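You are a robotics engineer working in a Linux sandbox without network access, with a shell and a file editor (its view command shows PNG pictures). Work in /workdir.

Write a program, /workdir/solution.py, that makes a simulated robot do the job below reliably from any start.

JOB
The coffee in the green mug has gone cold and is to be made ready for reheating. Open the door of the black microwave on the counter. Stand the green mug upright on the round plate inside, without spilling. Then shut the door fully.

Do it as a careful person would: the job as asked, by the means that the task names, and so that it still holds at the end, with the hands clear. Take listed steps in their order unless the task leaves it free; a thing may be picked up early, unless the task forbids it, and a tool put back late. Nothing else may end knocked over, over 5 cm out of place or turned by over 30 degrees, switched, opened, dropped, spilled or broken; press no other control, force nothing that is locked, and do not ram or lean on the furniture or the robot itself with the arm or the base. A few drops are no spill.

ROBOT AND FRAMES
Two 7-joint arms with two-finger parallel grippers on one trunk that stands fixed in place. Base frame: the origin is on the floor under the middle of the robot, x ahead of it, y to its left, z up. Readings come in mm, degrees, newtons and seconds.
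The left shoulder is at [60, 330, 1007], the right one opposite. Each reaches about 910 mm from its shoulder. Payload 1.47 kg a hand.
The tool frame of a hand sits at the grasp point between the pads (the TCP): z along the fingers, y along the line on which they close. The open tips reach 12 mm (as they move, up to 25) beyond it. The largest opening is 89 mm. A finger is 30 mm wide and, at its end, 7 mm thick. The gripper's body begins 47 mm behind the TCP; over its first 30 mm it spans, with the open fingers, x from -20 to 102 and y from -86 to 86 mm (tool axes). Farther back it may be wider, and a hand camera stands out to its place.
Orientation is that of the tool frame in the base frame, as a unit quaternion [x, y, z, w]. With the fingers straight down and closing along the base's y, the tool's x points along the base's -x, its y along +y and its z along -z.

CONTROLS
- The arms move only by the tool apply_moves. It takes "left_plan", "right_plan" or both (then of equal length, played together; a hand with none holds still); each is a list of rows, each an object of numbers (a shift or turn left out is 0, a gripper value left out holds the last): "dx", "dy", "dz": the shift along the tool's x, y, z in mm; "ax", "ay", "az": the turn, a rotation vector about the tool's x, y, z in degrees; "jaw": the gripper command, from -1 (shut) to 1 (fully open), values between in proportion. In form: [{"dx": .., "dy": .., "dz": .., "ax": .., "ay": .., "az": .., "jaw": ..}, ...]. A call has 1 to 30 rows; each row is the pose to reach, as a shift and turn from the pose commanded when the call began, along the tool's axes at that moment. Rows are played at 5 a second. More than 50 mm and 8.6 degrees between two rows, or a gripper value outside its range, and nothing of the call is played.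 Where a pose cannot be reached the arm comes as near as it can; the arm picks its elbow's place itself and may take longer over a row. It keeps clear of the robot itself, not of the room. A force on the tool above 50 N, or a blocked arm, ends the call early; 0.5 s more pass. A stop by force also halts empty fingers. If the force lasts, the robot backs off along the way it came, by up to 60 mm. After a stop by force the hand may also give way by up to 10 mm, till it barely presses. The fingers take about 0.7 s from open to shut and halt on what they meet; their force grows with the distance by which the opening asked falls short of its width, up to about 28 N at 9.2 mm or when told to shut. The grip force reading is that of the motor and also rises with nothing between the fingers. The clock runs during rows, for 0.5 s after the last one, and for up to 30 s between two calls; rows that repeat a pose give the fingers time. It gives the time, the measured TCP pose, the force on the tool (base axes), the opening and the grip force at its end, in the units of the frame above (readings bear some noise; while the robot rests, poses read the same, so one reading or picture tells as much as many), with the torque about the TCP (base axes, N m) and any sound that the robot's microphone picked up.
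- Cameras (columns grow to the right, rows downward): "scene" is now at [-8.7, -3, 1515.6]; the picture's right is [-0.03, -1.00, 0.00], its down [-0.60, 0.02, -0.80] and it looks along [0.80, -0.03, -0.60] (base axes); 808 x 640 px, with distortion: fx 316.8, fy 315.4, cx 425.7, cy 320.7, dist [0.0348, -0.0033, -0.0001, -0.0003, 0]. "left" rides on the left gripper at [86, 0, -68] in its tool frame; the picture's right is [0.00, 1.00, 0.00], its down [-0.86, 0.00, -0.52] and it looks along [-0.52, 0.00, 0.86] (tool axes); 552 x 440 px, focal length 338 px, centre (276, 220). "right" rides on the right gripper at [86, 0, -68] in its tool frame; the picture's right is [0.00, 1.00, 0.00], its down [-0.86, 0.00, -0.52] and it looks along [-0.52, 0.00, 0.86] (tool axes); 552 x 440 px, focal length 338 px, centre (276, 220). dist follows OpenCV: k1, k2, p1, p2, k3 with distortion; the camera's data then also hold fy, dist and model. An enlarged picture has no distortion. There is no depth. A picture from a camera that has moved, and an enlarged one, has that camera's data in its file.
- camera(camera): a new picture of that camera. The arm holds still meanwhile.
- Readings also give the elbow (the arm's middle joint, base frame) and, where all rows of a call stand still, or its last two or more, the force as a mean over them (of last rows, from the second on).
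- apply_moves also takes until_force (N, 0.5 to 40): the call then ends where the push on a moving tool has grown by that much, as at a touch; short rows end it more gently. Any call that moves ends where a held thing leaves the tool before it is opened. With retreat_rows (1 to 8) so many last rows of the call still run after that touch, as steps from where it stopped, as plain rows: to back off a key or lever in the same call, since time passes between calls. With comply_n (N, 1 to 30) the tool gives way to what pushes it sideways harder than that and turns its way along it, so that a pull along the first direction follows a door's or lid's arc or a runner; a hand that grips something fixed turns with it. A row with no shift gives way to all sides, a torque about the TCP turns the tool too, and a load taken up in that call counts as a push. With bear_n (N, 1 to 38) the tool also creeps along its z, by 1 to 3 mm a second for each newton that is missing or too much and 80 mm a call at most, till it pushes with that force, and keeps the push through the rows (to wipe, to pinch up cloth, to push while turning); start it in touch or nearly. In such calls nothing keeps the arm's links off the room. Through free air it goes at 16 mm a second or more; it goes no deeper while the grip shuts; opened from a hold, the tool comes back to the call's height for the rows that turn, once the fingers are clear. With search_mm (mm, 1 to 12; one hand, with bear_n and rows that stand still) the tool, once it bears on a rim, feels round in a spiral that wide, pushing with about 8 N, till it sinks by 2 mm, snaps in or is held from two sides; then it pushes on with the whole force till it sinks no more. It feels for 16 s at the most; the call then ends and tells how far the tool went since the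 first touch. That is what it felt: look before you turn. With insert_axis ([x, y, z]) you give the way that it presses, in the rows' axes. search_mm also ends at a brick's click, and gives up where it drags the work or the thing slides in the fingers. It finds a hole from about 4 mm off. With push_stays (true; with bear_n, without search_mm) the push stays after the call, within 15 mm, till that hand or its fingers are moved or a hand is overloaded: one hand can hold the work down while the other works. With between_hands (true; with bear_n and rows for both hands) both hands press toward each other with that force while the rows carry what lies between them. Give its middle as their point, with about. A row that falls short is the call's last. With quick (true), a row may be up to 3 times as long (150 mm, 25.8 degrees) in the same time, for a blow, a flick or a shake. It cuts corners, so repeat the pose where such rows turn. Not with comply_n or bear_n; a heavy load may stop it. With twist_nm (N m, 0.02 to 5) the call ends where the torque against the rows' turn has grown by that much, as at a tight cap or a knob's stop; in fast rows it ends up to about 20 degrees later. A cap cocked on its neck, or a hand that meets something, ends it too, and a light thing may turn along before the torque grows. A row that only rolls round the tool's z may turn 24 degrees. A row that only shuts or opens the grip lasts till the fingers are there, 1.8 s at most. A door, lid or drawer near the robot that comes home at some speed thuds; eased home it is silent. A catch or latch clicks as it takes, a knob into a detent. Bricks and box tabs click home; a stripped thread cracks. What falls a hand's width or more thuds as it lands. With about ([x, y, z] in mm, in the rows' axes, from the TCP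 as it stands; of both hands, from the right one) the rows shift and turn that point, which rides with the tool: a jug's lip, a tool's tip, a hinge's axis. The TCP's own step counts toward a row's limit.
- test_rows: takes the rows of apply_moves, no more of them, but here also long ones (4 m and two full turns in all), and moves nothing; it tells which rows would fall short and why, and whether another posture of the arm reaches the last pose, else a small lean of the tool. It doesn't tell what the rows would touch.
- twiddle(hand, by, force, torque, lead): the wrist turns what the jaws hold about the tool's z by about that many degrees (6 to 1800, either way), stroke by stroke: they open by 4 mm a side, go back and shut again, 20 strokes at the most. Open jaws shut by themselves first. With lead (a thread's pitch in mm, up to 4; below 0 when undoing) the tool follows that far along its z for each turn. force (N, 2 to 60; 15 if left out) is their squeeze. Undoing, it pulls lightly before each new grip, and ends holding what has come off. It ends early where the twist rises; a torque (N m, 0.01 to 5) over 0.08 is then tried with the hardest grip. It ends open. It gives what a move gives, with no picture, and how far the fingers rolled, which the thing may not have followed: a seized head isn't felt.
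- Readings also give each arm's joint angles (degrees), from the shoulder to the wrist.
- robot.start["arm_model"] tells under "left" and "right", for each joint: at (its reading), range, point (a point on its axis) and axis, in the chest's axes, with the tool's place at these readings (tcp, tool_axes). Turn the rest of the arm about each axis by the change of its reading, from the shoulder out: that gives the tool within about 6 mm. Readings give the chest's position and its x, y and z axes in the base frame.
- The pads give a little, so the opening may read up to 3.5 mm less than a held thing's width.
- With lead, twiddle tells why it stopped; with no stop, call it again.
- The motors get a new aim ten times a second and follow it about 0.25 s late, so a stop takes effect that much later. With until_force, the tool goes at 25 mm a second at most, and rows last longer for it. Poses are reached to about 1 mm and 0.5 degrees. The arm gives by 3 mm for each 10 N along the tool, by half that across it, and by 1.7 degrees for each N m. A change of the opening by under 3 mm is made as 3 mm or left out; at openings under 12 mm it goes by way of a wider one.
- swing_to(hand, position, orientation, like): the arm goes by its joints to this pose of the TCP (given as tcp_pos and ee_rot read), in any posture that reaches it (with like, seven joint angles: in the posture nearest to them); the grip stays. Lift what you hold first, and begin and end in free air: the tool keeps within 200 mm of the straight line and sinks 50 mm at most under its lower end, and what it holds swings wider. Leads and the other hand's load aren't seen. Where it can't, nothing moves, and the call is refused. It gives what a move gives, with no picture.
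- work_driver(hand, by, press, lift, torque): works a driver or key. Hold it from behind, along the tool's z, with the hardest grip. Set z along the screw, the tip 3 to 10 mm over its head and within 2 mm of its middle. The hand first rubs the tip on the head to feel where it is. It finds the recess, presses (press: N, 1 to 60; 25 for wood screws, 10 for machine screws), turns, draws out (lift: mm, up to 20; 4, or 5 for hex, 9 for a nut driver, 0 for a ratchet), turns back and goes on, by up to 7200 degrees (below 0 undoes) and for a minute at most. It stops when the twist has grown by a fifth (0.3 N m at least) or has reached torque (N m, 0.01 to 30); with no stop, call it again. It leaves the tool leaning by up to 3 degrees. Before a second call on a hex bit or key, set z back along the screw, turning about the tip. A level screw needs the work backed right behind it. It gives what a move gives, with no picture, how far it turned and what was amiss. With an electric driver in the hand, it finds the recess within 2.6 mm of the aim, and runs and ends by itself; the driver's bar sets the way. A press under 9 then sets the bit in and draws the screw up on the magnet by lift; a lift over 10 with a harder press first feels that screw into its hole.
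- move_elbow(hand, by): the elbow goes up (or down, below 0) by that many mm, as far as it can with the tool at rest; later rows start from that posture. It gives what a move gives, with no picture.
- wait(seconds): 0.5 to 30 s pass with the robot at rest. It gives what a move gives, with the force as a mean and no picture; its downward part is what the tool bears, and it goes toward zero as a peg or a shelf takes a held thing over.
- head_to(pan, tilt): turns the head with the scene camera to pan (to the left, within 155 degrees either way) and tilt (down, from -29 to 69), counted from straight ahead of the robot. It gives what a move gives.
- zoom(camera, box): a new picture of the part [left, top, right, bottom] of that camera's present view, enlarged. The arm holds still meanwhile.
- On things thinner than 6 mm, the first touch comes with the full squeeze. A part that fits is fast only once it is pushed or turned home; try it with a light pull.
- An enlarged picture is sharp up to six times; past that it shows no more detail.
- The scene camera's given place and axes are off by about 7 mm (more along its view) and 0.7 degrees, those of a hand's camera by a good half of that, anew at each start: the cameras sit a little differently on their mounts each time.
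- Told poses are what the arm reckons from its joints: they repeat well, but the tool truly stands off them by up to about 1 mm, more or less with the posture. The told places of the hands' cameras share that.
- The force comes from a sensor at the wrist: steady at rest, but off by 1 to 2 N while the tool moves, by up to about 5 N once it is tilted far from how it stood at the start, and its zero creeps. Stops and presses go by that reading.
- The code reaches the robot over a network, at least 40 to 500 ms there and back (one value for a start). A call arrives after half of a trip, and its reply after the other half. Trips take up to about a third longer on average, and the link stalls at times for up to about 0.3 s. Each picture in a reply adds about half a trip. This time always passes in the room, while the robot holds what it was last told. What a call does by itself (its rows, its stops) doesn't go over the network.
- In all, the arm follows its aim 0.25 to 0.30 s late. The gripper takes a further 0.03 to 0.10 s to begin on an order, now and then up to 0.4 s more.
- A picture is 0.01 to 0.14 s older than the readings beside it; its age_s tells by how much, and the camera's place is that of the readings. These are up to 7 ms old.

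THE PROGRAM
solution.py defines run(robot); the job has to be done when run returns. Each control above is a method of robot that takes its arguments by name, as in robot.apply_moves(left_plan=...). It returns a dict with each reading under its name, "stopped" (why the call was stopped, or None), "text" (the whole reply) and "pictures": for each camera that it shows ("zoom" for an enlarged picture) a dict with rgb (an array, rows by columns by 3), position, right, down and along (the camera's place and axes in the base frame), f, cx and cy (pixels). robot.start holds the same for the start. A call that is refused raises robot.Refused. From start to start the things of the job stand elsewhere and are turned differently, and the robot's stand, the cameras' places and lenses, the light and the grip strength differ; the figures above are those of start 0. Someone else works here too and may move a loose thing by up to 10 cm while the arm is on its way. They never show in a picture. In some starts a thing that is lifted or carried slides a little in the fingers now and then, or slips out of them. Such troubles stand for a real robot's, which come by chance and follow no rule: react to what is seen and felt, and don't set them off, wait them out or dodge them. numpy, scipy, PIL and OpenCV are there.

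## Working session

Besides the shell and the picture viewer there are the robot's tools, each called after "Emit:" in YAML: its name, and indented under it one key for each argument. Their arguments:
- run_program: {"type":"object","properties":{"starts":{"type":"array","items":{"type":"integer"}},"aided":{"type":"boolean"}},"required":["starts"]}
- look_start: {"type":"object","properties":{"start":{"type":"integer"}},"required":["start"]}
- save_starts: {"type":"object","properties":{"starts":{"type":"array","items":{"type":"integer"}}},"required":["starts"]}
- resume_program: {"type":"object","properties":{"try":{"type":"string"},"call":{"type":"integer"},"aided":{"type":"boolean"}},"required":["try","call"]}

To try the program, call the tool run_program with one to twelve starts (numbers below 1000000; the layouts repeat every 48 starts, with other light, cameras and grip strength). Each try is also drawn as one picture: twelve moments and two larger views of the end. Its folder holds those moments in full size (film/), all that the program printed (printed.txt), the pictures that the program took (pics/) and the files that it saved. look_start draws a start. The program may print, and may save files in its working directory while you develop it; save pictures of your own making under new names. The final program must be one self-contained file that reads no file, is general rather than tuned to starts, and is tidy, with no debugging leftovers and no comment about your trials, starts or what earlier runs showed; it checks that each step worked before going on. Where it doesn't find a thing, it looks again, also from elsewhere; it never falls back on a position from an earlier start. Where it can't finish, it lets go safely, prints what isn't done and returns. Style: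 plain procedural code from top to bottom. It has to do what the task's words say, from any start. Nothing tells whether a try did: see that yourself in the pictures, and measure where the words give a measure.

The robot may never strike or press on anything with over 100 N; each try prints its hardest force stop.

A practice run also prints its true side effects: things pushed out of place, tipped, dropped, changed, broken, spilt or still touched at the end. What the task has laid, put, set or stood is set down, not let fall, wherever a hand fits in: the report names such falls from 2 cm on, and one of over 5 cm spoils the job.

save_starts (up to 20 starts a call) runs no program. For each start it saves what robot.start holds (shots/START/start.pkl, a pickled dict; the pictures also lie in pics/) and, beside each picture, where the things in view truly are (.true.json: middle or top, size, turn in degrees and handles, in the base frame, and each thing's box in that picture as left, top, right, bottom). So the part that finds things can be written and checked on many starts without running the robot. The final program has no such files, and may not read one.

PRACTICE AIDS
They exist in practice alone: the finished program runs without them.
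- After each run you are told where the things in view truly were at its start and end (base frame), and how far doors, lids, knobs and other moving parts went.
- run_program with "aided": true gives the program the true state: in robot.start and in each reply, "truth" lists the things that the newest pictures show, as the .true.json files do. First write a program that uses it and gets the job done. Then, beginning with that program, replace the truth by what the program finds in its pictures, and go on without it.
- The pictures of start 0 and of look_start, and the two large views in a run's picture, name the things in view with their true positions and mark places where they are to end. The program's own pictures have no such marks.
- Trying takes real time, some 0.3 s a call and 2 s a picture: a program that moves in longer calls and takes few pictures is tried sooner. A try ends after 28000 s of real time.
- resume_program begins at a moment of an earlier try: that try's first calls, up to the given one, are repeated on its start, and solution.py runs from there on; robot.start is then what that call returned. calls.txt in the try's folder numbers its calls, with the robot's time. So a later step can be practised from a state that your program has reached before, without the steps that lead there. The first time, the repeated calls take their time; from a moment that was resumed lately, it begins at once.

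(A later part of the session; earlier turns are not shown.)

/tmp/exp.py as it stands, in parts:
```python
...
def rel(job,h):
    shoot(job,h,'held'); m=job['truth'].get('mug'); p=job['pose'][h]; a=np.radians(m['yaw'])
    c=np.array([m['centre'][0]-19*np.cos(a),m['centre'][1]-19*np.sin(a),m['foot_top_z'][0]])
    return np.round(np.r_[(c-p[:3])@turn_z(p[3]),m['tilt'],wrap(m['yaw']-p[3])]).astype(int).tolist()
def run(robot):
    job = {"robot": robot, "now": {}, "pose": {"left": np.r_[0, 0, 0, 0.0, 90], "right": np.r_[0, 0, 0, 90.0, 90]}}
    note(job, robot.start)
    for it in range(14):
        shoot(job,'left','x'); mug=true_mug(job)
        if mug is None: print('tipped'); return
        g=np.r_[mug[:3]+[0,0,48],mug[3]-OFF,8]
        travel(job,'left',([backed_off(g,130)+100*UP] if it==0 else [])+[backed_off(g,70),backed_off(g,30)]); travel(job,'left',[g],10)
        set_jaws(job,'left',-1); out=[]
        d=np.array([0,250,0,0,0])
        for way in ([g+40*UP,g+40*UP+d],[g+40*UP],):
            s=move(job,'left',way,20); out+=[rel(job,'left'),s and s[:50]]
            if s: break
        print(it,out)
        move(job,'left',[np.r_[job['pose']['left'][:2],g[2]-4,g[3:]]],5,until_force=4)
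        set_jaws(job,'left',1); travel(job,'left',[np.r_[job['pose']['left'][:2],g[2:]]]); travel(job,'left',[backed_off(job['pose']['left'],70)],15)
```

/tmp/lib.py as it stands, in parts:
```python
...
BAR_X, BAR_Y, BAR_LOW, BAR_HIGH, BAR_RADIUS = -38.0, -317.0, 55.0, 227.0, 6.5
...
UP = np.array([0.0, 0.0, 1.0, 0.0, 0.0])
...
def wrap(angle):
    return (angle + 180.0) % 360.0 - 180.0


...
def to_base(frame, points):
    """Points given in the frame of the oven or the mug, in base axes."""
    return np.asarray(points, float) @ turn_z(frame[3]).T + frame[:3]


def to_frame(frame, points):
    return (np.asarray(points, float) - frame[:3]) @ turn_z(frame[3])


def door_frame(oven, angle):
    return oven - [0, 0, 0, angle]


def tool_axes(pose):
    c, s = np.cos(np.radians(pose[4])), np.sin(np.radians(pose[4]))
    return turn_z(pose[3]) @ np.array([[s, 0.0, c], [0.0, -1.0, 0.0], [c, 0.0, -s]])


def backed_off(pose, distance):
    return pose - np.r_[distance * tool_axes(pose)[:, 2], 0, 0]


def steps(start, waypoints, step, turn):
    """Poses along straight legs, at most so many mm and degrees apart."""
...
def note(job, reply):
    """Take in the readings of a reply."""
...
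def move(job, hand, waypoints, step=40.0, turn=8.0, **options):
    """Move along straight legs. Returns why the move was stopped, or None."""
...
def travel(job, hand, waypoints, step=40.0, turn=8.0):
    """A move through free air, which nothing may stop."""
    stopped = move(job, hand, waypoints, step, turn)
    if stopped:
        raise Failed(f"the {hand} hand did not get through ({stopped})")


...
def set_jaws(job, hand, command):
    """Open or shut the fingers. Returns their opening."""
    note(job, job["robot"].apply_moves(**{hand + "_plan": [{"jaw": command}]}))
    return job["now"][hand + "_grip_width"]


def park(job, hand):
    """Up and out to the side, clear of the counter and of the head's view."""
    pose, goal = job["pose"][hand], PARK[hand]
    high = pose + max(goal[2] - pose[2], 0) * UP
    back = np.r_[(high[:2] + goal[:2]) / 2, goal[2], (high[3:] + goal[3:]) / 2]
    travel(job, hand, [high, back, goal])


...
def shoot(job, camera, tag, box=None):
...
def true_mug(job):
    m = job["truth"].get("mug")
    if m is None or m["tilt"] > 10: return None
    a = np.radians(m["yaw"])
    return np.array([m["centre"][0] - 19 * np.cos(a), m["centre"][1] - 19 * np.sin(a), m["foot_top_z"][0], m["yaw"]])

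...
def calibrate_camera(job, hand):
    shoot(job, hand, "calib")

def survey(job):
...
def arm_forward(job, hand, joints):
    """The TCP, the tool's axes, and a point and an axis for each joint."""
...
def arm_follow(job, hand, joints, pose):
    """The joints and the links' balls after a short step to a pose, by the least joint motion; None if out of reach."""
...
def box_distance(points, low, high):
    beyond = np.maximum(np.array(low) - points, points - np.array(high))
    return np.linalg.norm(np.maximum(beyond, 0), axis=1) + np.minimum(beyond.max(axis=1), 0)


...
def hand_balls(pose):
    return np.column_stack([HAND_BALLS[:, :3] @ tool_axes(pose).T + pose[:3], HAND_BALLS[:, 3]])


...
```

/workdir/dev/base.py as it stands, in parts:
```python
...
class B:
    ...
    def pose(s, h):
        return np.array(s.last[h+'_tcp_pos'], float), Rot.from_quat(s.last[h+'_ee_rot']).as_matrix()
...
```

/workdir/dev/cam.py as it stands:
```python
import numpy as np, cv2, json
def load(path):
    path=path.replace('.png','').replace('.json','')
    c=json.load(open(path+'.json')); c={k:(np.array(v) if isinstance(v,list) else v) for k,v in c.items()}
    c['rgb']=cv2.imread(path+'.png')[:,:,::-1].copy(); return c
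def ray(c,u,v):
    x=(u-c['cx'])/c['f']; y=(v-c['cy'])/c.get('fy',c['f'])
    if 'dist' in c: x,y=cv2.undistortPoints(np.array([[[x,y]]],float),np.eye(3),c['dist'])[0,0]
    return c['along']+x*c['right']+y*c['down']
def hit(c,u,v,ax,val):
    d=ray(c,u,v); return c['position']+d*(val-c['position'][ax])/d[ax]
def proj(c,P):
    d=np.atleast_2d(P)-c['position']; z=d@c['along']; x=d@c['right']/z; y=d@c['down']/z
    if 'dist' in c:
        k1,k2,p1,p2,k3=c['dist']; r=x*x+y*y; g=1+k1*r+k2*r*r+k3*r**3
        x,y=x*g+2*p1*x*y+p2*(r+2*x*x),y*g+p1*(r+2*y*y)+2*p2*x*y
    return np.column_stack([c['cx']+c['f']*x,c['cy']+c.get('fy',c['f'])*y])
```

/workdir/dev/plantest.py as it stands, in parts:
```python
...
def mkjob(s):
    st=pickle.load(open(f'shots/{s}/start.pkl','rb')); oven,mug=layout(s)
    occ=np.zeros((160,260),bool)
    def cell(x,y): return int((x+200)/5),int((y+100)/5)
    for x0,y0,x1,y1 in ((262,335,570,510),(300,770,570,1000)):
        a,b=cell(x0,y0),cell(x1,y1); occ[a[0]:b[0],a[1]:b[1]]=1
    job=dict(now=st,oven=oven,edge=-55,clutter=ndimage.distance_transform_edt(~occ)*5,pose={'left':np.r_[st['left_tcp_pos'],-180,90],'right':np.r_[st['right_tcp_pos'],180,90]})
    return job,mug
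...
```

Emit:
resume_program:
  try: "runs/010_start90"
  call: 15
  aided: true

```text
start 90: the program crashed; ended at 218 s after 141 calls; force stops 3, the hardest at 50 N; side effects: green mug is still touched; microwave door is still touched; picture: runs/018_start90/film.png
truly, at the start (base frame, mm): microwave door middle [648.0, -94.0, 1041.0], turned to 0.0 degrees (shut 0.0, open 100.0); mug middle [699.0, 138.0, 947.0], turned 9.0 degrees; microwave plate top [813.0, -102.0, 952.0], turned -90.0 degrees; microwave power dial middle [620.0, -323.0, 1094.0], turned to 180.0 degrees (shut 0.0, open 180.0); microwave timer dial middle [620.0, -323.0, 997.0], turned to 0.0 degrees (shut 0.0, open 300.0)
truly, at the end (base frame, mm): microwave door middle [648.0, -94.0, 1041.0], turned to 0.0 degrees (shut 0.0, open 100.0); mug middle [710.0, 139.0, 947.0], turned 34.0 degrees; microwave turntable middle [813.0, -102.0, 948.0], turned to 0.0 degrees (shut 0.0, open 90.0); coffee machine switch middle [915.0, 442.0, 918.0], turned to -7.0 degrees (shut -7.0, open 7.0); microwave power dial middle [620.0, -323.0, 1094.0], turned to 180.0 degrees (shut 0.0, open 180.0)
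truly, parts that move: microwave door turns from 0 (shut) to 100 (open) degrees: 0 at the start, 0 to 0 on the way, 0 at the end; microwave power dial turns from 0 (shut) to 180 (open) degrees: 180 at the start, 180 to 180 on the way, 180 at the end; microwave timer dial turns from 0 (shut) to 300 (open) degrees: 0 at the start, 0 to 0 on the way, 0 at the end; microwave turntable turns from 0 (shut) to 90 (open) degrees: 0 at the start, 0 to 0 on the way, 0 at the end; coffee machine lid turns from 0 (shut) to 100 (open) degrees: -0 at the start, -0 to -0 on the way, -0 at the end; coffee machine switch turns from -7 (shut) to 7 (open) degrees: -7 at the start, -7 to -7 on the way, -7 at the end
0 [[-1, 0, -49, 0, 48], None, [-1, -1, -49, 0, 48], None]
1 [[1, -1, -49, 0, 50], None, [1, -1, -49, 1, 50], None]
2 [[0, -1, -50, 0, 47], None, [0, -1, -49, 0, 47], None]
3 [[-1, -1, -50, 1, 47], None, [-1, -1, -49, 0, 47], None]
4 [[1, -1, -49, 0, 47], None, [1, -1, -50, 1, 50], None]
5 [[1, -1, -56, 2, 52], None, [1, 0, -56, 2, 51], None]
6 [[2, 0, -49, 0, 49], None, [1, -1, -56, 2, 52], None]
7 [[4, 0, -49, 1, 51], None, [4, -1, -49, 0, 50], None]
8 [[4, -1, -49, 1, 52], 'stopped in row 3 (left hand): the force on the too']
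9 [[8, -1, -49, 1, 53], 'stopped in row 4 (left hand): the force on the too']
10 [[9, 0, -50, 2, 54], 'stopped in row 4 (left hand): the force on the too']
11 [[11, -1, -49, 1, 55], None, [10, -1, -49, 1, 55], None]
Traceback (most recent call last):
  File "solution.py", line 431, in run
    travel(job,'left',([backed_off(g,130)+100*UP] if it==0 else [])+[backed_off(g,70),backed_off(g,30)]); travel(job,'left',[g],10)
                                                                                                          ~~~~~~^^^^^^^^^^^^^^^^^^^
  File "solution.py", line 158, in travel
    raise Failed(f"the {hand} hand did not get through ({stopped})")
<run_path>.Failed: the left hand did not get through (the arm fell short)
```

```bash
cd /workdir
python3 - <<'E'
s=open('/tmp/exp.py').read()
s=s[:s.index('def run')]+'''def run(robot):
    job = {"robot": robot, "now": {}, "pose": {"left": np.r_[0, 0, 0, -180.0, 90], "right": np.r_[0, 0, 0, 180.0, 90]}}
    note(job, robot.start)
    for h in ('right','left'): park(job,h); calibrate_camera(job,h)
    survey(job); out=[]
    for it in range(7):
        shoot(job,'scene' if it==0 else 'left','x'); mug=true_mug(job)
        if mug is None: print('tipped',out); return
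        if it: out.append(round(float(wrap(mug[3]-g[3]))))
        g=np.r_[mug[:3]+[0,0,49],np.clip(mug[3]-90,-95,-70),8]
        travel(job,'left',([backed_off(g,130)+150*UP] if it==0 else [])+[backed_off(g,70),backed_off(g,30)]); travel(job,'left',[g],10)
        set_jaws(job,'left',-1)
        d=np.array([0,250,0,0,0])
        s=move(job,'left',[g+40*UP,g+40*UP+d,g+40*UP],20); r=rel(job,'left')
        if s or abs(r[2]+49)>1 or r[3]>1: out+=[r,s and s[:50]]
        move(job,'left',[np.r_[job['pose']['left'][:2],g[2]-4,g[3:]]],5,until_force=4)
        set_jaws(job,'left',0.85); travel(job,'left',[np.r_[job['pose']['left'][:2],g[2:]]]); set_jaws(job,'left',1); travel(job,'left',[backed_off(job['pose']['left'],90)],15)
    print(out)
'''
open('/tmp/exp2.py','w').write(s)
E
cat /tmp/lib.py /tmp/exp2.py > solution.py
```

```text
(no output)
```

Emit:
run_program:
  starts: [90,138,186,234,282,330,378,426]
  aided: true

```text
start 90: the program ran to its end; ended at 142 s after 85 calls; force stops 0; side effects: none; picture: runs/019_start90/film.png
truly, at the start (base frame, mm): microwave door middle [648.0, -94.0, 1041.0], turned to 0.0 degrees (shut 0.0, open 100.0); mug middle [699.0, 138.0, 947.0], turned 9.0 degrees; microwave plate top [813.0, -102.0, 952.0], turned -90.0 degrees; microwave power dial middle [620.0, -323.0, 1094.0], turned to 180.0 degrees (shut 0.0, open 180.0); microwave timer dial middle [620.0, -323.0, 997.0], turned to 0.0 degrees (shut 0.0, open 300.0)
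truly, at the end (base frame, mm): microwave door middle [648.0, -94.0, 1041.0], turned to 0.0 degrees (shut 0.0, open 100.0); mug middle [699.0, 140.0, 947.0], turned 3.0 degrees; coffee machine switch middle [915.0, 442.0, 918.0], turned to -7.0 degrees (shut -7.0, open 7.0); microwave turntable middle [813.0, -102.0, 948.0], turned to 0.0 degrees (shut 0.0, open 90.0); coffee jug middle [972.0, 500.0, 1006.0], turned 180.0 degrees; microwave power dial middle [620.0, -323.0, 1094.0], turned to 180.0 degrees (shut 0.0, open 180.0)
truly, parts that move: microwave door turns from 0 (shut) to 100 (open) degrees: 0 at the start, 0 to 0 on the way, 0 at the end; microwave power dial turns from 0 (shut) to 180 (open) degrees: 180 at the start, 180 to 180 on the way, 180 at the end; microwave timer dial turns from 0 (shut) to 300 (open) degrees: 0 at the start, 0 to 0 on the way, 0 at the end; microwave turntable turns from 0 (shut) to 90 (open) degrees: 0 at the start, 0 to 0 on the way, 0 at the end; coffee machine switch turns from -7 (shut) to 7 (open) degrees: -7 at the start, -7 to -7 on the way, -7 at the end
[90, 90, [0, 0, -60, 3, 88], None, 87, [1, -1, -51, 1, 89], None, 89, 90, 90, [-1, -1, -59, 3, 89], None]

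start 138: the program ran to its end; ended at 149 s after 85 calls; force stops 0; side effects: none; picture: runs/019_start138/film.png
truly, at the start (base frame, mm): microwave door middle [648.0, -94.0, 1041.0], turned to 0.0 degrees (shut 0.0, open 100.0); mug middle [699.0, 138.0, 947.0], turned 9.0 degrees; microwave power dial middle [620.0, -323.0, 1094.0], turned to 180.0 degrees (shut 0.0, open 180.0); microwave timer dial middle [620.0, -323.0, 997.0], turned to 0.0 degrees (shut 0.0, open 300.0)
truly, at the end (base frame, mm): microwave door middle [648.0, -94.0, 1041.0], turned to 0.0 degrees (shut 0.0, open 100.0); mug middle [698.0, 139.0, 947.0], turned -14.0 degrees; coffee machine switch middle [915.0, 442.0, 918.0], turned to -7.0 degrees (shut -7.0, open 7.0); microwave turntable middle [813.0, -102.0, 948.0], turned to 0.0 degrees (shut 0.0, open 90.0); coffee jug middle [972.0, 500.0, 1006.0], turned 180.0 degrees; microwave power dial middle [620.0, -323.0, 1094.0], turned to 180.0 degrees (shut 0.0, open 180.0)
truly, parts that move: microwave door turns from 0 (shut) to 100 (open) degrees: 0 at the start, 0 to 0 on the way, 0 at the end; microwave power dial turns from 0 (shut) to 180 (open) degrees: 180 at the start, 180 to 180 on the way, 180 at the end; microwave timer dial turns from 0 (shut) to 300 (open) degrees: 0 at the start, 0 to 0 on the way, 0 at the end; microwave turntable turns from 0 (shut) to 90 (open) degrees: 0 at the start, 0 to 0 on the way, 0 at the end; coffee machine switch turns from -7 (shut) to 7 (open) degrees: -7 at the start, -7 to -7 on the way, -7 at the end
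[[-1, -1, -56, 1, 83], None, 84, [-3, 0, -59, 3, 89], None, 89, 86, 89, 90, [-2, -1, -52, 0, 85], None, 84, [-3, -1, -57, 1, 78], None]

start 186: the program ran to its end; ended at 169 s after 85 calls; force stops 0; side effects: none; picture: runs/019_start186/film.png
truly, at the start (base frame, mm): microwave door middle [648.0, -94.0, 1041.0], turned to 0.0 degrees (shut 0.0, open 100.0); mug middle [699.0, 138.0, 947.0], turned 9.0 degrees; microwave power dial middle [620.0, -324.0, 1094.0], turned to 180.0 degrees (shut 0.0, open 180.0); microwave timer dial middle [620.0, -324.0, 997.0], turned to 0.0 degrees (shut 0.0, open 300.0)
truly, at the end (base frame, mm): microwave door middle [648.0, -94.0, 1041.0], turned to 0.0 degrees (shut 0.0, open 100.0); mug middle [691.0, 135.0, 947.0], turned 6.0 degrees; coffee machine switch middle [915.0, 442.0, 918.0], turned to -7.0 degrees (shut -7.0, open 7.0); microwave turntable middle [813.0, -103.0, 948.0], turned to 0.0 degrees (shut 0.0, open 90.0); coffee jug middle [972.0, 500.0, 1006.0], turned 180.0 degrees; microwave power dial middle [620.0, -324.0, 1094.0], turned to 180.0 degrees (shut 0.0, open 180.0)
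truly, parts that move: microwave door turns from 0 (shut) to 100 (open) degrees: 0 at the start, 0 to 0 on the way, 0 at the end; microwave power dial turns from 0 (shut) to 180 (open) degrees: 180 at the start, 180 to 180 on the way, 180 at the end; microwave timer dial turns from 0 (shut) to 300 (open) degrees: 0 at the start, 0 to 0 on the way, 0 at the end; microwave turntable turns from 0 (shut) to 90 (open) degrees: 0 at the start, 0 to 0 on the way, 0 at the end; coffee machine switch turns from -7 (shut) to 7 (open) degrees: -7 at the start, -7 to -7 on the way, -7 at the end
[90, 90, 89, 89, 90, 89]

start 234: the program ran to its end; ended at 149 s after 85 calls; force stops 0; side effects: none; picture: runs/019_start234/film.png
truly, at the start (base frame, mm): microwave door middle [648.0, -94.0, 1041.0], turned to 0.0 degrees (shut 0.0, open 100.0); mug middle [699.0, 138.0, 947.0], turned 9.0 degrees; microwave plate top [813.0, -103.0, 952.0], turned -90.0 degrees; microwave power dial middle [620.0, -324.0, 1094.0], turned to 180.0 degrees (shut 0.0, open 180.0); microwave timer dial middle [620.0, -324.0, 997.0], turned to 0.0 degrees (shut 0.0, open 300.0)
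truly, at the end (base frame, mm): microwave door middle [648.0, -94.0, 1041.0], turned to 0.0 degrees (shut 0.0, open 100.0); mug middle [690.0, 129.0, 947.0], turned 3.0 degrees; coffee machine switch middle [915.0, 442.0, 918.0], turned to -7.0 degrees (shut -7.0, open 7.0); microwave turntable middle [813.0, -103.0, 948.0], turned to 0.0 degrees (shut 0.0, open 90.0); coffee jug middle [972.0, 500.0, 1006.0], turned 180.0 degrees; microwave power dial middle [620.0, -324.0, 1094.0], turned to 180.0 degrees (shut 0.0, open 180.0)
truly, parts that move: microwave door turns from 0 (shut) to 100 (open) degrees: 0 at the start, 0 to 0 on the way, 0 at the end; microwave power dial turns from 0 (shut) to 180 (open) degrees: 180 at the start, 180 to 180 on the way, 180 at the end; microwave timer dial turns from 0 (shut) to 300 (open) degrees: 0 at the start, 0 to 0 on the way, 0 at the end; microwave turntable turns from 0 (shut) to 90 (open) degrees: 0 at the start, 0 to 0 on the way, 0 at the end; coffee machine switch turns from -7 (shut) to 7 (open) degrees: -7 at the start, -7 to -7 on the way, -7 at the end
[[0, -2, -51, 1, 89], None, 89, 90, 89, 90, 88, 90, [0, -1, -51, 0, 88], None]

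start 282: the program ran to its end; ended at 144 s after 85 calls; force stops 0; side effects: none; picture: runs/019_start282/film.png
truly, at the start (base frame, mm): microwave door middle [648.0, -94.0, 1041.0], turned to 0.0 degrees (shut 0.0, open 100.0); mug middle [699.0, 138.0, 947.0], turned 9.0 degrees; microwave plate top [813.0, -102.0, 952.0], turned -90.0 degrees; microwave power dial middle [620.0, -323.0, 1094.0], turned to 180.0 degrees (shut 0.0, open 180.0); microwave timer dial middle [620.0, -323.0, 997.0], turned to 0.0 degrees (shut 0.0, open 300.0)
truly, at the end (base frame, mm): microwave door middle [648.0, -94.0, 1041.0], turned to 0.0 degrees (shut 0.0, open 100.0); mug middle [694.0, 131.0, 947.0], turned -18.0 degrees; coffee machine switch middle [915.0, 442.0, 918.0], turned to -7.0 degrees (shut -7.0, open 7.0); microwave turntable middle [813.0, -102.0, 948.0], turned to 0.0 degrees (shut 0.0, open 90.0); coffee jug middle [972.0, 500.0, 1006.0], turned 180.0 degrees; microwave power dial middle [620.0, -323.0, 1094.0], turned to 180.0 degrees (shut 0.0, open 180.0)
truly, parts that move: microwave door turns from 0 (shut) to 100 (open) degrees: 0 at the start, 0 to 0 on the way, 0 at the end; microwave power dial turns from 0 (shut) to 180 (open) degrees: 180 at the start, 180 to 180 on the way, 180 at the end; microwave timer dial turns from 0 (shut) to 300 (open) degrees: 0 at the start, 0 to 0 on the way, 0 at the end; microwave turntable turns from 0 (shut) to 90 (open) degrees: 0 at the start, 0 to 0 on the way, 0 at the end; coffee machine switch turns from -7 (shut) to 7 (open) degrees: -7 at the start, -7 to -7 on the way, -7 at the end
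[[0, -2, -57, 1, 86], None, 86, [-2, -2, -56, 1, 85], None, 85, [1, -1, -59, 3, 89], None, 88, 88, [-1, -2, -57, 2, 79], None, 80, [1, -1, -52, 1, 77], None, 77]

start 330: the program ran to its end; ended at 147 s after 85 calls; force stops 0; side effects: none; picture: runs/019_start330/film.png
truly, at the start (base frame, mm): microwave door middle [648.0, -94.0, 1041.0], turned to 0.0 degrees (shut 0.0, open 100.0); mug middle [699.0, 138.0, 947.0], turned 9.0 degrees
truly, at the end (base frame, mm): microwave door middle [648.0, -94.0, 1041.0], turned to 0.0 degrees (shut 0.0, open 100.0); mug middle [696.0, 137.0, 947.0], turned 6.0 degrees; coffee machine switch middle [915.0, 442.0, 918.0], turned to -7.0 degrees (shut -7.0, open 7.0); microwave turntable middle [813.0, -103.0, 948.0], turned to 0.0 degrees (shut 0.0, open 90.0); coffee jug middle [972.0, 500.0, 1006.0], turned 180.0 degrees; microwave power dial middle [620.0, -324.0, 1094.0], turned to 180.0 degrees (shut 0.0, open 180.0)
truly, parts that move: microwave door turns from 0 (shut) to 100 (open) degrees: 0 at the start, 0 to 0 on the way, 0 at the end; microwave power dial turns from 0 (shut) to 180 (open) degrees: 180 at the start, 180 to 180 on the way, 180 at the end; microwave turntable turns from 0 (shut) to 90 (open) degrees: 0 at the start, 0 to 0 on the way, 0 at the end; coffee machine switch turns from -7 (shut) to 7 (open) degrees: -7 at the start, -7 to -7 on the way, -7 at the end
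[90, 90, 89, 90, 89, 90]

start 378: the program ran to its end; ended at 147 s after 85 calls; force stops 0; side effects: none; picture: runs/019_start378/film.png
truly, at the start (base frame, mm): microwave door middle [648.0, -94.0, 1041.0], turned to 0.0 degrees (shut 0.0, open 100.0); mug middle [699.0, 138.0, 947.0], turned 9.0 degrees; microwave power dial middle [620.0, -324.0, 1094.0], turned to 180.0 degrees (shut 0.0, open 180.0); microwave timer dial middle [620.0, -324.0, 997.0], turned to 0.0 degrees (shut 0.0, open 300.0)
truly, at the end (base frame, mm): microwave door middle [648.0, -94.0, 1041.0], turned to 0.0 degrees (shut 0.0, open 100.0); mug middle [692.0, 133.0, 947.0], turned 4.0 degrees; coffee machine switch middle [915.0, 442.0, 918.0], turned to -7.0 degrees (shut -7.0, open 7.0); microwave turntable middle [813.0, -103.0, 948.0], turned to 0.0 degrees (shut 0.0, open 90.0); coffee jug middle [972.0, 500.0, 1006.0], turned 180.0 degrees; microwave power dial middle [620.0, -324.0, 1094.0], turned to 180.0 degrees (shut 0.0, open 180.0)
truly, parts that move: microwave door turns from 0 (shut) to 100 (open) degrees: 0 at the start, 0 to 0 on the way, 0 at the end; microwave power dial turns from 0 (shut) to 180 (open) degrees: 180 at the start, 180 to 180 on the way, 180 at the end; microwave timer dial turns from 0 (shut) to 300 (open) degrees: 0 at the start, 0 to 0 on the way, 0 at the end; microwave turntable turns from 0 (shut) to 90 (open) degrees: 0 at the start, 0 to 0 on the way, 0 at the end; coffee machine switch turns from -7 (shut) to 7 (open) degrees: -7 at the start, -7 to -7 on the way, -7 at the end
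[90, 89, 90, 89, 89, 89]

start 426: the program ran to its end; ended at 159 s after 85 calls; force stops 0; side effects: none; picture: runs/019_start426/film.png
truly, at the start (base frame, mm): microwave door middle [648.0, -94.0, 1041.0], turned to 0.0 degrees (shut 0.0, open 100.0); mug middle [699.0, 138.0, 947.0], turned 9.0 degrees; microwave power dial middle [620.0, -323.0, 1094.0], turned to 180.0 degrees (shut 0.0, open 180.0); microwave timer dial middle [620.0, -323.0, 997.0], turned to 0.0 degrees (shut 0.0, open 300.0)
truly, at the end (base frame, mm): microwave door middle [648.0, -94.0, 1041.0], turned to 0.0 degrees (shut 0.0, open 100.0); mug middle [689.0, 133.0, 947.0], turned 5.0 degrees; coffee machine switch middle [915.0, 442.0, 918.0], turned to -7.0 degrees (shut -7.0, open 7.0); microwave turntable middle [813.0, -102.0, 948.0], turned to 0.0 degrees (shut 0.0, open 90.0); coffee jug middle [972.0, 500.0, 1006.0], turned 180.0 degrees; microwave power dial middle [620.0, -323.0, 1094.0], turned to 180.0 degrees (shut 0.0, open 180.0)
truly, parts that move: microwave door turns from 0 (shut) to 100 (open) degrees: 0 at the start, 0 to 0 on the way, 0 at the end; microwave power dial turns from 0 (shut) to 180 (open) degrees: 180 at the start, 180 to 180 on the way, 180 at the end; microwave timer dial turns from 0 (shut) to 300 (open) degrees: 0 at the start, 0 to 0 on the way, 0 at the end; microwave turntable turns from 0 (shut) to 90 (open) degrees: 0 at the start, 0 to 0 on the way, 0 at the end; coffee machine switch turns from -7 (shut) to 7 (open) degrees: -7 at the start, -7 to -7 on the way, -7 at the end
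[90, 89, 90, 89, 90, 89]
```

```bash
cd /workdir
OMP_NUM_THREADS=1 python3 - <<'E'
import pickle,numpy as np
np.set_printoptions(precision=0,suppress=True,linewidth=200)
for s in range(0,48,2):
    st=pickle.load(open(f'shots/{s}/start.pkl','rb'))
    print(s,np.array(st['left_tcp_pos']),np.array(st['left_joint angles']),np.array(st['right_tcp_pos']),np.array(st['right_joint angles']))
for r in (49,64,52):
    print(r,[ (l['tag'],np.round(l['now']['right_joint angles'])) for l in pickle.load(open(f'runs/010_start{r}/log.pkl','rb')) if l['tag'] in('calib','oven','spot')][:4])
E
```

```text
0 [ 378.  104. 1179.] [  48.  -13.  -10.   96.   -2.   98. -142.] [ 312. -237. 1222.] [  68.  -37.  -24.  101.  -16.  112. -138.]
2 [ 371.  126. 1218.] [  58.  -14.  -20.   89.   -5.  105. -142.] [ 344. -187. 1272.] [  77.  -22.  -32.   81.  -13.  117. -139.]
4 [ 348.  178. 1252.] [  55.  -19.  -18.   86.   -6.  112. -145.] [ 366. -138. 1238.] [  58.  -14.  -20.   85.   -5.  108. -143.]
6 [ 362.  150. 1184.] [  62.  -22.  -22.  101.   -8.  100. -140.] [ 373. -119. 1214.] [  53.  -13.  -15.   89.   -3.  104. -142.]
8 [ 350.  176. 1183.] [  54.  -26.  -18.  104.   -8.  100. -143.] [ 306.  -96. 1274.] [  38.  -13.    4.   77.    1.  115. -137.]
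10 [ 363.  149. 1228.] [  71.  -19.  -29.   89.  -10.  107. -139.] [ 343. -190. 1255.] [  70.  -24.  -27.   87.  -12.  114. -140.]
12 [ 377.  106. 1191.] [  53.  -13.  -15.   93.   -3.  100. -142.] [ 351. -173. 1212.] [  68.  -25.  -26.   97.  -11.  106. -139.]
14 [ 376.  108. 1224.] [  41.  -10.   -5.   84.   -1.  106. -144.] [ 326. -629. 1176.] [-22. -12. -22.  94.  -4.  97. 136.]
16 [ 316.  231. 1272.] [  79.  -32.  -29.   86.  -17.  121. -135.] [ 400. -540. 1196.] [-60. -11.  24.  89.   4. 101. 144.]
18 [ 353.  169. 1214.] [  81.  -27.  -33.   95.  -15.  107. -134.] [ 385.  -76. 1223.] [  36.   -5.    2.   79.    0.  106. -142.]
20 [ 365.  141. 1216.] [  51.  -17.  -14.   92.   -4.  104. -144.] [ 307.  -90. 1256.] [  40.  -14.    3.   82.    1.  112. -137.]
22 [ 301.  110. 1257.] [  40.  -17.    2.   85.    1.  112. -138.] [ 368. -136. 1191.] [  61.  -19.  -21.   97.   -7.  100. -141.]
24 [ 311.   77. 1240.] [  39.  -14.    5.   85.    1.  109. -136.] [ 342. -190. 1238.] [  69.  -26.  -27.   92.  -12.  111. -139.]
26 [ 375.  112. 1207.] [  50.  -13.  -13.   90.   -3.  102. -143.] [ 358. -160. 1191.] [  64.  -24.  -24.  100.  -10.  102. -140.]
28 [ 366.  139. 1201.] [  56.  -18.  -18.   95.   -6.  102. -142.] [ 334. -205. 1202.] [  66.  -32.  -24.  103.  -13.  106. -139.]
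30 [ 374.  115. 1176.] [  57.  -16.  -18.   98.   -5.   97. -141.] [ 339. -196. 1243.] [  70.  -26.  -27.   91.  -13.  112. -139.]
32 [ 346.  182. 1199.] [  75.  -30.  -30.  101.  -15.  105. -136.] [ 375. -114. 1186.] [  53.  -15.  -15.   95.   -4.   99. -142.]
34 [ 332.  208. 1243.] [  78.  -31.  -30.   92.  -17.  114. -135.] [ 371. -126. 1180.] [  57.  -18.  -18.   98.   -6.   98. -141.]
36 [ 347.  181. 1237.] [  74.  -25.  -29.   91.  -13.  111. -138.] [ 366. -140. 1198.] [  64.  -20.  -24.   96.   -8.  102. -140.]
38 [ 355.  167. 1264.] [  51.  -15.  -16.   81.   -5.  114. -146.] [ 360. -154. 1205.] [  66.  -22.  -25.   96.   -9.  104. -140.]
40 [ 300.  113. 1266.] [  44.  -17.   -2.   83.   -0.  114. -138.] [ 355. -166. 1201.] [  68.  -25.  -26.   99.  -11.  104. -139.]
42 [ 358.  158. 1235.] [  71.  -20.  -28.   89.  -10.  109. -139.] [ 342. -192. 1204.] [  68.  -30.  -26.  101.  -13.  106. -138.]
44 [ 304.  100. 1259.] [  40.  -16.    2.   83.    1.  112. -138.] [ 349. -178. 1214.] [  66.  -25.  -25.   97.  -11.  106. -140.]
46 [ 297.  120. 1263.] [  44.  -18.   -2.   84.   -0.  114. -138.] [ 373. -120. 1209.] [  55.  -14.  -17.   90.   -4.  103. -142.]
49 [('calib', array([-159.,  -53.,   36.,   76.,   48.,  141.,  175.])), ('calib', array([-159.,  -52.,   36.,   75.,   48.,  141.,  175.])), ('oven', array([-143.,  -45.,   56.,   35.,   82.,  134.,  174.])), ('spot', array([-158.,  -53.,   36.,   76.,   47.,  140.,  175.]))]
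64 [('calib', array([-159.,  -53.,   36.,   76.,   48.,  141.,  175.])), ('calib', array([-158.,  -52.,   36.,   76.,   47.,  140.,  176.])), ('oven', array([-117.,  -56.,   32.,   58.,   80.,  143.,  171.])), ('spot', array([-159.,  -53.,   36.,   76.,   48.,  141.,  175.]))]
52 [('calib', array([  16.,  -24.,  -35.,   82.,  -15.,  117., -114.])), ('calib', array([  16.,  -24.,  -35.,   82.,  -15.,  117., -114.])), ('oven', array([  40.,  -10.,   -8.,   74.,   -8.,  109., -140.])), ('spot', array([  16.,  -24.,  -35.,   82.,  -16.,  117., -114.]))]
```

```bash
cd /workdir; ls runs/010_start48/pics | head -14 | tr '\n' ' '; python3 - <<'E'
import sys,glob; sys.path.insert(0,'dev')
from cam import *
f=sorted(glob.glob('runs/010_start89/pics/*_scene.png'))[1]; c=load(f); im=cv2.resize(c['rgb'][:,:,::-1],None,fx=1.6,fy=1.6)
P=np.array([634,78,0])
def line(a,b,col):
    p=proj(c,np.linspace(P+a,P+b,20))*1.6; cv2.polylines(im,[p.astype(int)],False,col,1)
for y in range(-1000,-400,100):
    line(np.array([-200,y,0]),np.array([500,y,0]),(0,255,255)); cv2.putText(im,str(y),tuple((proj(c,P+[-200,y,0])[0]*1.6).astype(int)),0,.4,(0,255,255))
for x in range(-200,501,100):
    line(np.array([x,-1000,0]),np.array([x,-400,0]),(0,255,255)); cv2.putText(im,str(x),tuple((proj(c,P+[x,-400,0])[0]*1.6).astype(int)),0,.4,(0,255,255))
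for z in range(0,1600,200): cv2.putText(im,'-'+str(z),tuple((proj(c,P+[200,-600,z])[0]*1.6).astype(int)),0,.4,(0,0,255))
cv2.imwrite('/tmp/m.png',im)
E
```

```text
000_left.json 000_left.png 000_right.json 000_right.png 000_scene.json 000_scene.png 002_right.json 002_right.png 006_left.json 006_left.png 008_scene.json 008_scene.png 009_zoom.json 009_zoom.png 
```

View /tmp/m.png

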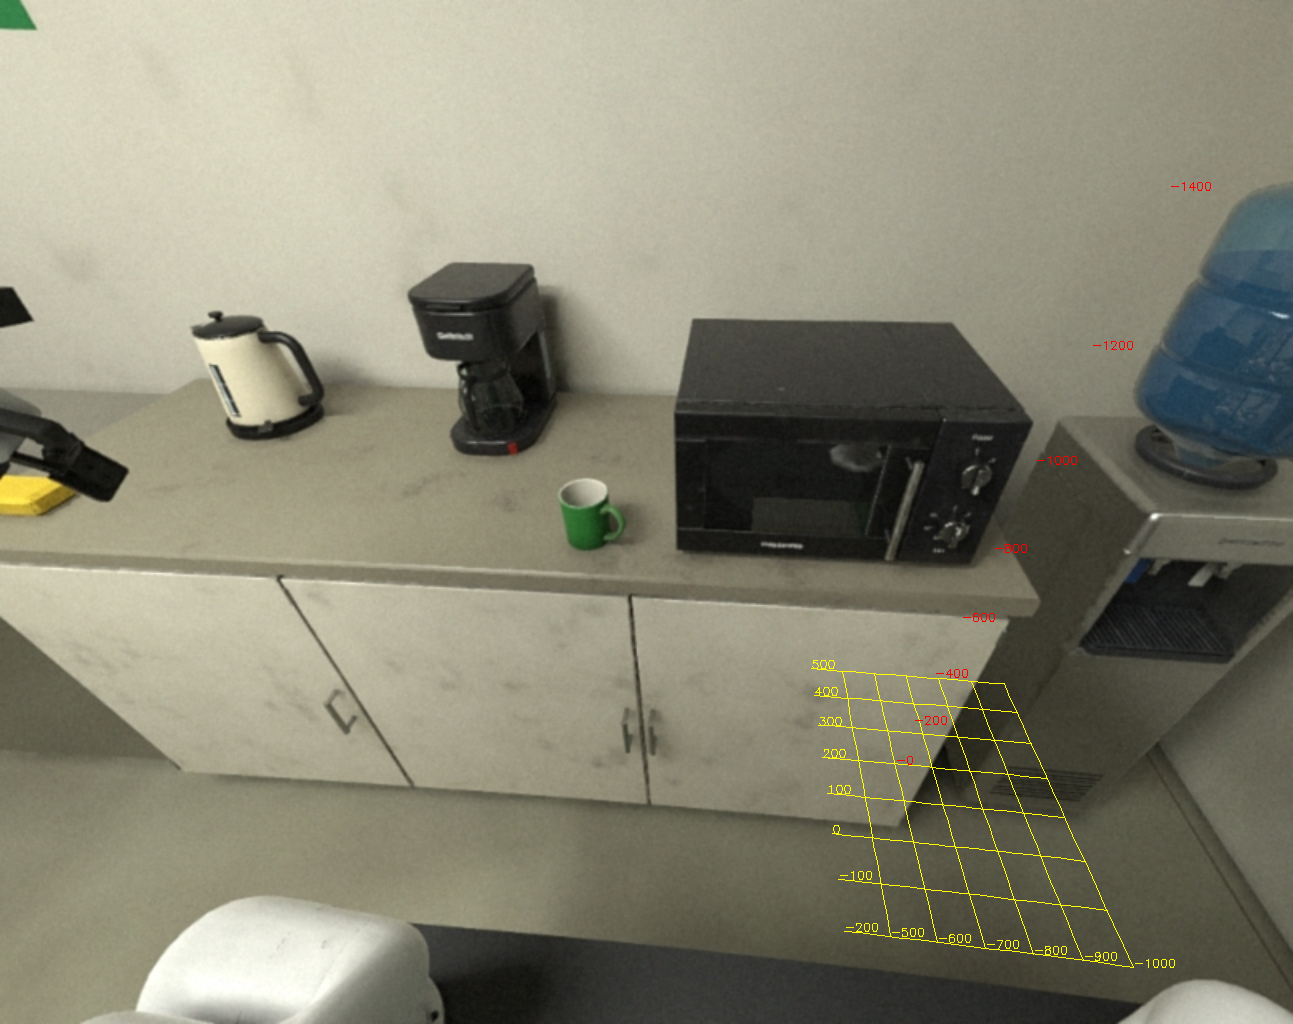

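```bash
cd /workdir; cat > dev/rarm.py <<'E'
exec(open('dev/plantest.py').read().split("if __name__")[0])
STANDS=[(634,-22),(684,28),(534,28),(584,78),(534,128),(534,78),(584,28),(584,128),(634,78),(634,28)]
job,_=mkjob(0)
def ik_all(hand,pose,n=200,seed=0):
    rng=np.random.default_rng(seed); low,high=np.array(job['now']['arm_model'][hand]['range']).T; out=[]
    for _ in range(n):
        q=rng.uniform(low+10,high-10)
        for it in range(40):
            tcp,turn,points,axes=arm_forward(job,hand,q)
            e=np.r_[(pose[:3]-tcp)/1000,Rotation.from_matrix(tool_axes(pose)@turn.T).as_rotvec()]
            if np.abs(e).max()<1e-3: break
            J=np.vstack([np.cross(axes,tcp-points).T/1000,axes.T]); d=np.degrees(J.T@np.linalg.solve(J@J.T+1e-4*np.eye(6),e)); q=q+d*min(1,25/np.abs(d).max())
        else: continue
        q=wrap(q)
        if min((q-low).min(),(high-q).min())>8 and all(np.abs(q-o).max()>20 for o in out): out.append(q)
    return out
def op(x,y,z,h,p): return np.r_[to_base(job['oven'],(x,y,z)),h,p]
def bar(a,z,p,out=0):
    d=door_frame(job['oven'],a); return np.r_[to_base(d,(BAR_X-out,BAR_Y,z)),d[3]+180,p]
def gaps(balls,a):
    l=to_frame(job['oven'],balls[:,:3]); d=to_frame(door_frame(job['oven'],a),balls[:,:3])
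    g=[box_distance(l,(-55,-3000,-900),(3000,3000,0)),box_distance(d,(0,-345,13),(30,0,270))]
    for lo,hi in (((30,-462,245),(355,0,270)),((30,-462,0),(355,0,37)),((30,-23,0),(355,0,270)),((0,-462,0),(355,-345,270)),((-25,-430,70),(0,-375,220))): g.append(box_distance(l,lo,hi))
    return (np.min(g,axis=0)-balls[:,3]).min()
def follow(hand,q,start,way,door,verbose=False):
    low,high=np.array(job['now']['arm_model'][hand]['range']).T; st=dict(lim=999,gap=999,hand=999,reach=0,jump=0,trunk=999,head=999,near=999)
    for p in steps(start,way,30,6):
        a=arm_follow(job,hand,q,p)
        if a is None: return None,p
        st['jump']=max(st['jump'],np.abs(a[0]-q).max()); q=a[0]; pts=arm_forward(job,hand,q)[2]
        ang=door if door is not None else 180-p[3]
        st['lim']=min(st['lim'],(q-low).min(),(high-q).min()); st['gap']=min(st['gap'],gaps(a[1],ang)); st['reach']=max(st['reach'],np.linalg.norm(pts[5]-pts[0])); st['near']=min(st['near'],np.linalg.norm(pts[5]-pts[0]))
        st['hand']=min(st['hand'],gaps(hand_balls(p),ang))
        b=a[1][4:]; st['trunk']=min(st['trunk'],(box_distance(b[:,:3],(-100,-420,0),(110,420,850))-b[:,3]).min()); st['head']=min(st['head'],(box_distance(b[:,:3],(-80,-70,900),(0,70,1560))-b[:,3]).min())
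        if verbose: print(p,q,pts[3],pts[5])
    return q,st
def merge(a,b): return b if a is None else {k:(max if k in('reach','jump') else min)(a[k],b[k]) for k in a}
if __name__=='__main__':
  B=np.array([330,-480,1290,20,3.])
  for q0 in ik_all('right',B,300):
    tot=None; bad=0
    for P in STANDS:
        job['oven']=np.array([*P,900,0.])
        g=op(90,-85,322,15,3); f=backed_off(g,100)
        way=[f+40*UP,f,g,g+35*UP,op(-85,-190,357,8,3),op(-85,-190,121,8,3),op(170,-181,121,0,3),op(170,-181,104,0,3),op(-85,-190,104,8,3),op(-85,-190,357,8,3),B]
        q,st=follow('right',q0,B,way,86)
        if q is None: bad+=1
        else: tot=merge(tot,st)
        if bad>2: break
    if bad<=2: print(q0,'elbow',arm_forward(job,'right',q0)[2][3],'bad',bad,{k:round(v) for k,v in tot.items()},flush=True)
E
OMP_NUM_THREADS=1 python3 dev/rarm.py
```

```text
[  51.   54. -160.  141.  104.  137.  -91.] elbow [ 206. -180. 1218.] bad 2 {'lim': 2, 'gap': -80, 'hand': 3, 'reach': 589, 'jump': 11, 'trunk': -47, 'head': -84, 'near': 223}
[-83. -48.  -1. 140.  85. 104. -93.] elbow [  36. -150. 1243.] bad 0 {'lim': 3, 'gap': -80, 'hand': 3, 'reach': 597, 'jump': 11, 'trunk': -28, 'head': -94, 'near': 229}
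[-127.  -53.   19.  141.  102.  135.  -91.] elbow [ 196. -175. 1221.] bad 2 {'lim': 2, 'gap': -80, 'hand': 3, 'reach': 590, 'jump': 12, 'trunk': -37, 'head': -85, 'near': 225}
[-23. -62. -27. 143.  59.  60. -81.] elbow [-167. -259. 1186.] bad 2 {'lim': 2, 'gap': -77, 'hand': 3, 'reach': 585, 'jump': 21, 'trunk': 26, 'head': -95, 'near': 245}
[ 13. -85. -37. 147.  11.  36. -47.] elbow [-214. -427. 1073.] bad 1 {'lim': 3, 'gap': -6, 'hand': 3, 'reach': 572, 'jump': 28, 'trunk': 73, 'head': -42, 'near': 196}
[  0. -76. -33. 146.  35.  42. -65.] elbow [-213. -360. 1123.] bad 2 {'lim': 7, 'gap': -7, 'hand': 3, 'reach': 571, 'jump': 32, 'trunk': 73, 'head': 85, 'near': 202}
[ 25. -94. -40. 147. -14.  36. -28.] elbow [-195. -483. 1026.] bad 0 {'lim': 4, 'gap': -6, 'hand': 3, 'reach': 584, 'jump': 29, 'trunk': 75, 'head': -76, 'near': 184}
[ -24.  -26.  -42.  123. -108.  -78.   78.] elbow [ -41. -324. 1287.] bad 0 {'lim': 6, 'gap': -31, 'hand': 3, 'reach': 565, 'jump': 48, 'trunk': 72, 'head': -93, 'near': 166}
[-49. -53. -17. 141.  73.  79. -89.] elbow [ -86. -189. 1225.] bad 1 {'lim': 3, 'gap': -74, 'hand': 3, 'reach': 604, 'jump': 14, 'trunk': -9, 'head': -94, 'near': 239}
[  39. -105.  -38.  145.  -40.   44.   -9.] elbow [-147. -541.  970.] bad 0 {'lim': 6, 'gap': -26, 'hand': 3, 'reach': 593, 'jump': 41, 'trunk': 81, 'head': -91, 'near': 166}
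[  26.  -63.  -47.  115. -161.  -45.  123.] elbow [-143. -472. 1172.] bad 2 {'lim': 3, 'gap': 54, 'hand': 3, 'reach': 570, 'jump': 23, 'trunk': 71, 'head': 63, 'near': 205}
[-107.   92.  166.  121.  119.  -65. -163.] elbow [ -12. -616. 1049.] bad 0 {'lim': 2, 'gap': -6, 'hand': 3, 'reach': 596, 'jump': 31, 'trunk': 74, 'head': 70, 'near': 201}
[-106.  -49.   10.  140.   93.  120.  -93.] elbow [ 120. -152. 1238.] bad 0 {'lim': 2, 'gap': -79, 'hand': 3, 'reach': 592, 'jump': 11, 'trunk': -34, 'head': -88, 'near': 226}
[ -45.  -21.  -27.  124. -102.  -87.   75.] elbow [   1. -305. 1298.] bad 1 {'lim': 6, 'gap': -33, 'hand': 3, 'reach': 559, 'jump': 32, 'trunk': 30, 'head': -94, 'near': 166}
```

```bash
cd /workdir; cat > /tmp/t2.py <<'E'
exec(open('dev/rarm.py').read().split("if __name__=='__main__':\n  B")[0])
for P in [(534,28),(534,128),(684,28)]:
    job['oven']=np.array([*P,900,0.]); print(P)
    g=op(90,-85,322,15,3); f=backed_off(g,100); hub=f+40*UP
    way=[f,g,g+35*UP,op(-85,-190,357,8,3),op(-85,-190,121,8,3),op(170,-181,121,0,3),op(170,-181,104,0,3),op(-85,-190,104,8,3),op(-85,-190,357,8,3),hub]
    for q0 in sorted(ik_all('right',hub,250),key=lambda q:q[0]):
        q,st=follow('right',q0,hub,way,86)
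        if q is not None and st['gap']>15 and st['head']>20 and st['trunk']>20: print(q0,'elbow',arm_forward(job,'right',q0)[2][3],'->',q,{k:round(v) for k,v in st.items() if k in('lim','gap','jump','near','head')},flush=True)
E
OMP_NUM_THREADS=1 python3 /tmp/t2.py
```

```text
(534, 28)
[-117.   30.  153.  127. -116.   27.  106.] elbow [  34. -434. 1285.] -> [-109.   32.  148.  128. -117.   31.  103.] {'lim': 5, 'gap': 54, 'jump': 8, 'head': 160, 'near': 190}
[ -80.   50.  133.  131. -121.   52.   90.] elbow [ 133. -520. 1224.] -> [ -86.   44.  135.  130. -120.   46.   93.] {'lim': 9, 'gap': 60, 'jump': 9, 'head': 191, 'near': 182}
[ -49.   83.  132.  135. -137.   83.   67.] elbow [ 277. -520. 1079.] -> [ -36.   97.  135.  137. -148.   94.   55.] {'lim': 6, 'gap': 33, 'jump': 11, 'head': 191, 'near': 168}
[ -16.  -28.   34.  116. -147.   -2.  162.] elbow [ -29. -274. 1286.] -> [ -18.  -29.   36.  115. -151.   -2.  167.] {'lim': 5, 'gap': 57, 'jump': 11, 'head': 97, 'near': 211}
[  14.  -25.    9.  122. -122.    8.  126.] elbow [ -15. -340. 1295.] -> [  16.  -25.    8.  123. -121.    9.  125.] {'lim': 13, 'gap': 56, 'jump': 11, 'head': 163, 'near': 203}
[  38.  -25.   -9.  125. -117.   16.  115.] elbow [   3. -384. 1294.] -> [  40.  -25.  -11.  125. -117.   17.  114.] {'lim': 10, 'gap': 55, 'jump': 8, 'head': 183, 'near': 198}
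[ 109.  -57.  -49.  132. -124.   60.   85.] elbow [ 169. -533. 1195.] -> [ 107.  -55.  -48.  131. -123.   57.   86.] {'lim': 8, 'gap': 48, 'jump': 6, 'head': 191, 'near': 177}
(534, 128)
[-109.   16.  155.  117. -110.   34.  108.] elbow [  69. -373. 1302.] -> [-107.   17.  153.  117. -110.   35.  107.] {'lim': 13, 'gap': 56, 'jump': 7, 'head': 148, 'near': 258}
[ -42.   59.  122.  123. -133.   78.   83.] elbow [ 266. -456. 1180.] -> [ -44.   57.  122.  123. -131.   76.   84.] {'lim': 17, 'gap': 27, 'jump': 6, 'head': 156, 'near': 235}
[ -37.  -32.   56.  112. -104.   -2.  130.] elbow [ -20. -216. 1271.] -> [ -64.   34.  125.  120. -119.   55.   97.] {'lim': 8, 'gap': 54, 'jump': 26, 'head': 65, 'near': 249}
[ -27.   82.  126.  126. -148.   94.   67.] elbow [ 333. -421. 1081.] -> [ -24.   86.  127.  126. -152.   96.   64.] {'lim': 8, 'gap': 17, 'jump': 6, 'head': 156, 'near': 224}
[   1.  -17.   33.  115. -105.   17.  116.] elbow [  13. -302. 1300.] -> [ -23.  -24.   49.  114. -103.    7.  122.] {'lim': 14, 'gap': 58, 'jump': 13, 'head': 69, 'near': 271}
[  28.  -15.   11.  116. -107.   24.  113.] elbow [  34. -332. 1304.] -> [  25.  -15.   13.  116. -107.   24.  113.] {'lim': 21, 'gap': 58, 'jump': 7, 'head': 126, 'near': 264}
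[  48.  -14.   -6.  117. -108.   29.  110.] elbow [  48. -350. 1304.] -> [  49.  -15.   -7.  117. -108.   29.  110.] {'lim': 21, 'gap': 57, 'jump': 7, 'head': 145, 'near': 261}
[  77.  -17.  -29.  118. -111.   36.  107.] elbow [  75. -378. 1301.] -> [  84.  -19.  -35.  118. -112.   38.  106.] {'lim': 15, 'gap': 56, 'jump': 7, 'head': 135, 'near': 257}
[ 145.  -70.  -56.  124. -139.   86.   76.] elbow [ 302. -446. 1135.] -> [ 146.  -71.  -56.  124. -140.   87.   75.] {'lim': 12, 'gap': 20, 'jump': 6, 'head': 156, 'near': 227}
(684, 28)
[ -56.   46.  104.  104. -129.   39.   87.] elbow [ 215. -467. 1221.] -> [ -59.   34.   99.  102. -127.   31.   95.] {'lim': 10, 'gap': 62, 'jump': 9, 'head': 311, 'near': 320}
[ -46.   71.  115.  108. -139.   58.   68.] elbow [ 282. -491. 1122.] -> [ -43.   76.  117.  109. -142.   61.   65.] {'lim': 5, 'gap': 50, 'jump': 10, 'head': 326, 'near': 313}
[ -31.    5.   51.   95. -132.    7.  129.] elbow [ 129. -323. 1297.] -> [-101.   -9.  116.   89. -150.    0.  158.] {'lim': 5, 'gap': 59, 'jump': 36, 'head': 138, 'near': 335}
[  -1.    3.   20.   94. -134.    6.  134.] elbow [ 126. -313. 1297.] -> [  -1.    3.   20.   94. -135.    6.  134.] {'lim': 6, 'gap': 56, 'jump': 10, 'head': 176, 'near': 334}
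[  58.    5.  -41.   92. -140.    3.  143.] elbow [ 122. -295. 1296.] -> [  83.   11.  -68.   88. -158.   -1.  168.] {'lim': 3, 'gap': 60, 'jump': 29, 'head': 135, 'near': 335}
[ 125.  -48.  -75.  105. -130.   41.   85.] elbow [ 221. -471. 1213.] -> [ 122.  -38.  -79.  103. -128.   34.   92.] {'lim': 10, 'gap': 62, 'jump': 9, 'head': 323, 'near': 320}
[ 138.   -6. -116.   95. -130.    9.  126.] elbow [ 131. -331. 1296.] -> [  83.   11.  -68.   88. -158.   -1.  168.] {'lim': 3, 'gap': 60, 'jump': 29, 'head': 135, 'near': 335}
[ 158.   -4. -138.   94. -133.    7.  130.] elbow [ 128. -319. 1297.] -> [ 148.   -5. -127.   95. -132.    8.  128.] {'lim': 5, 'gap': 59, 'jump': 13, 'head': 147, 'near': 335}
```

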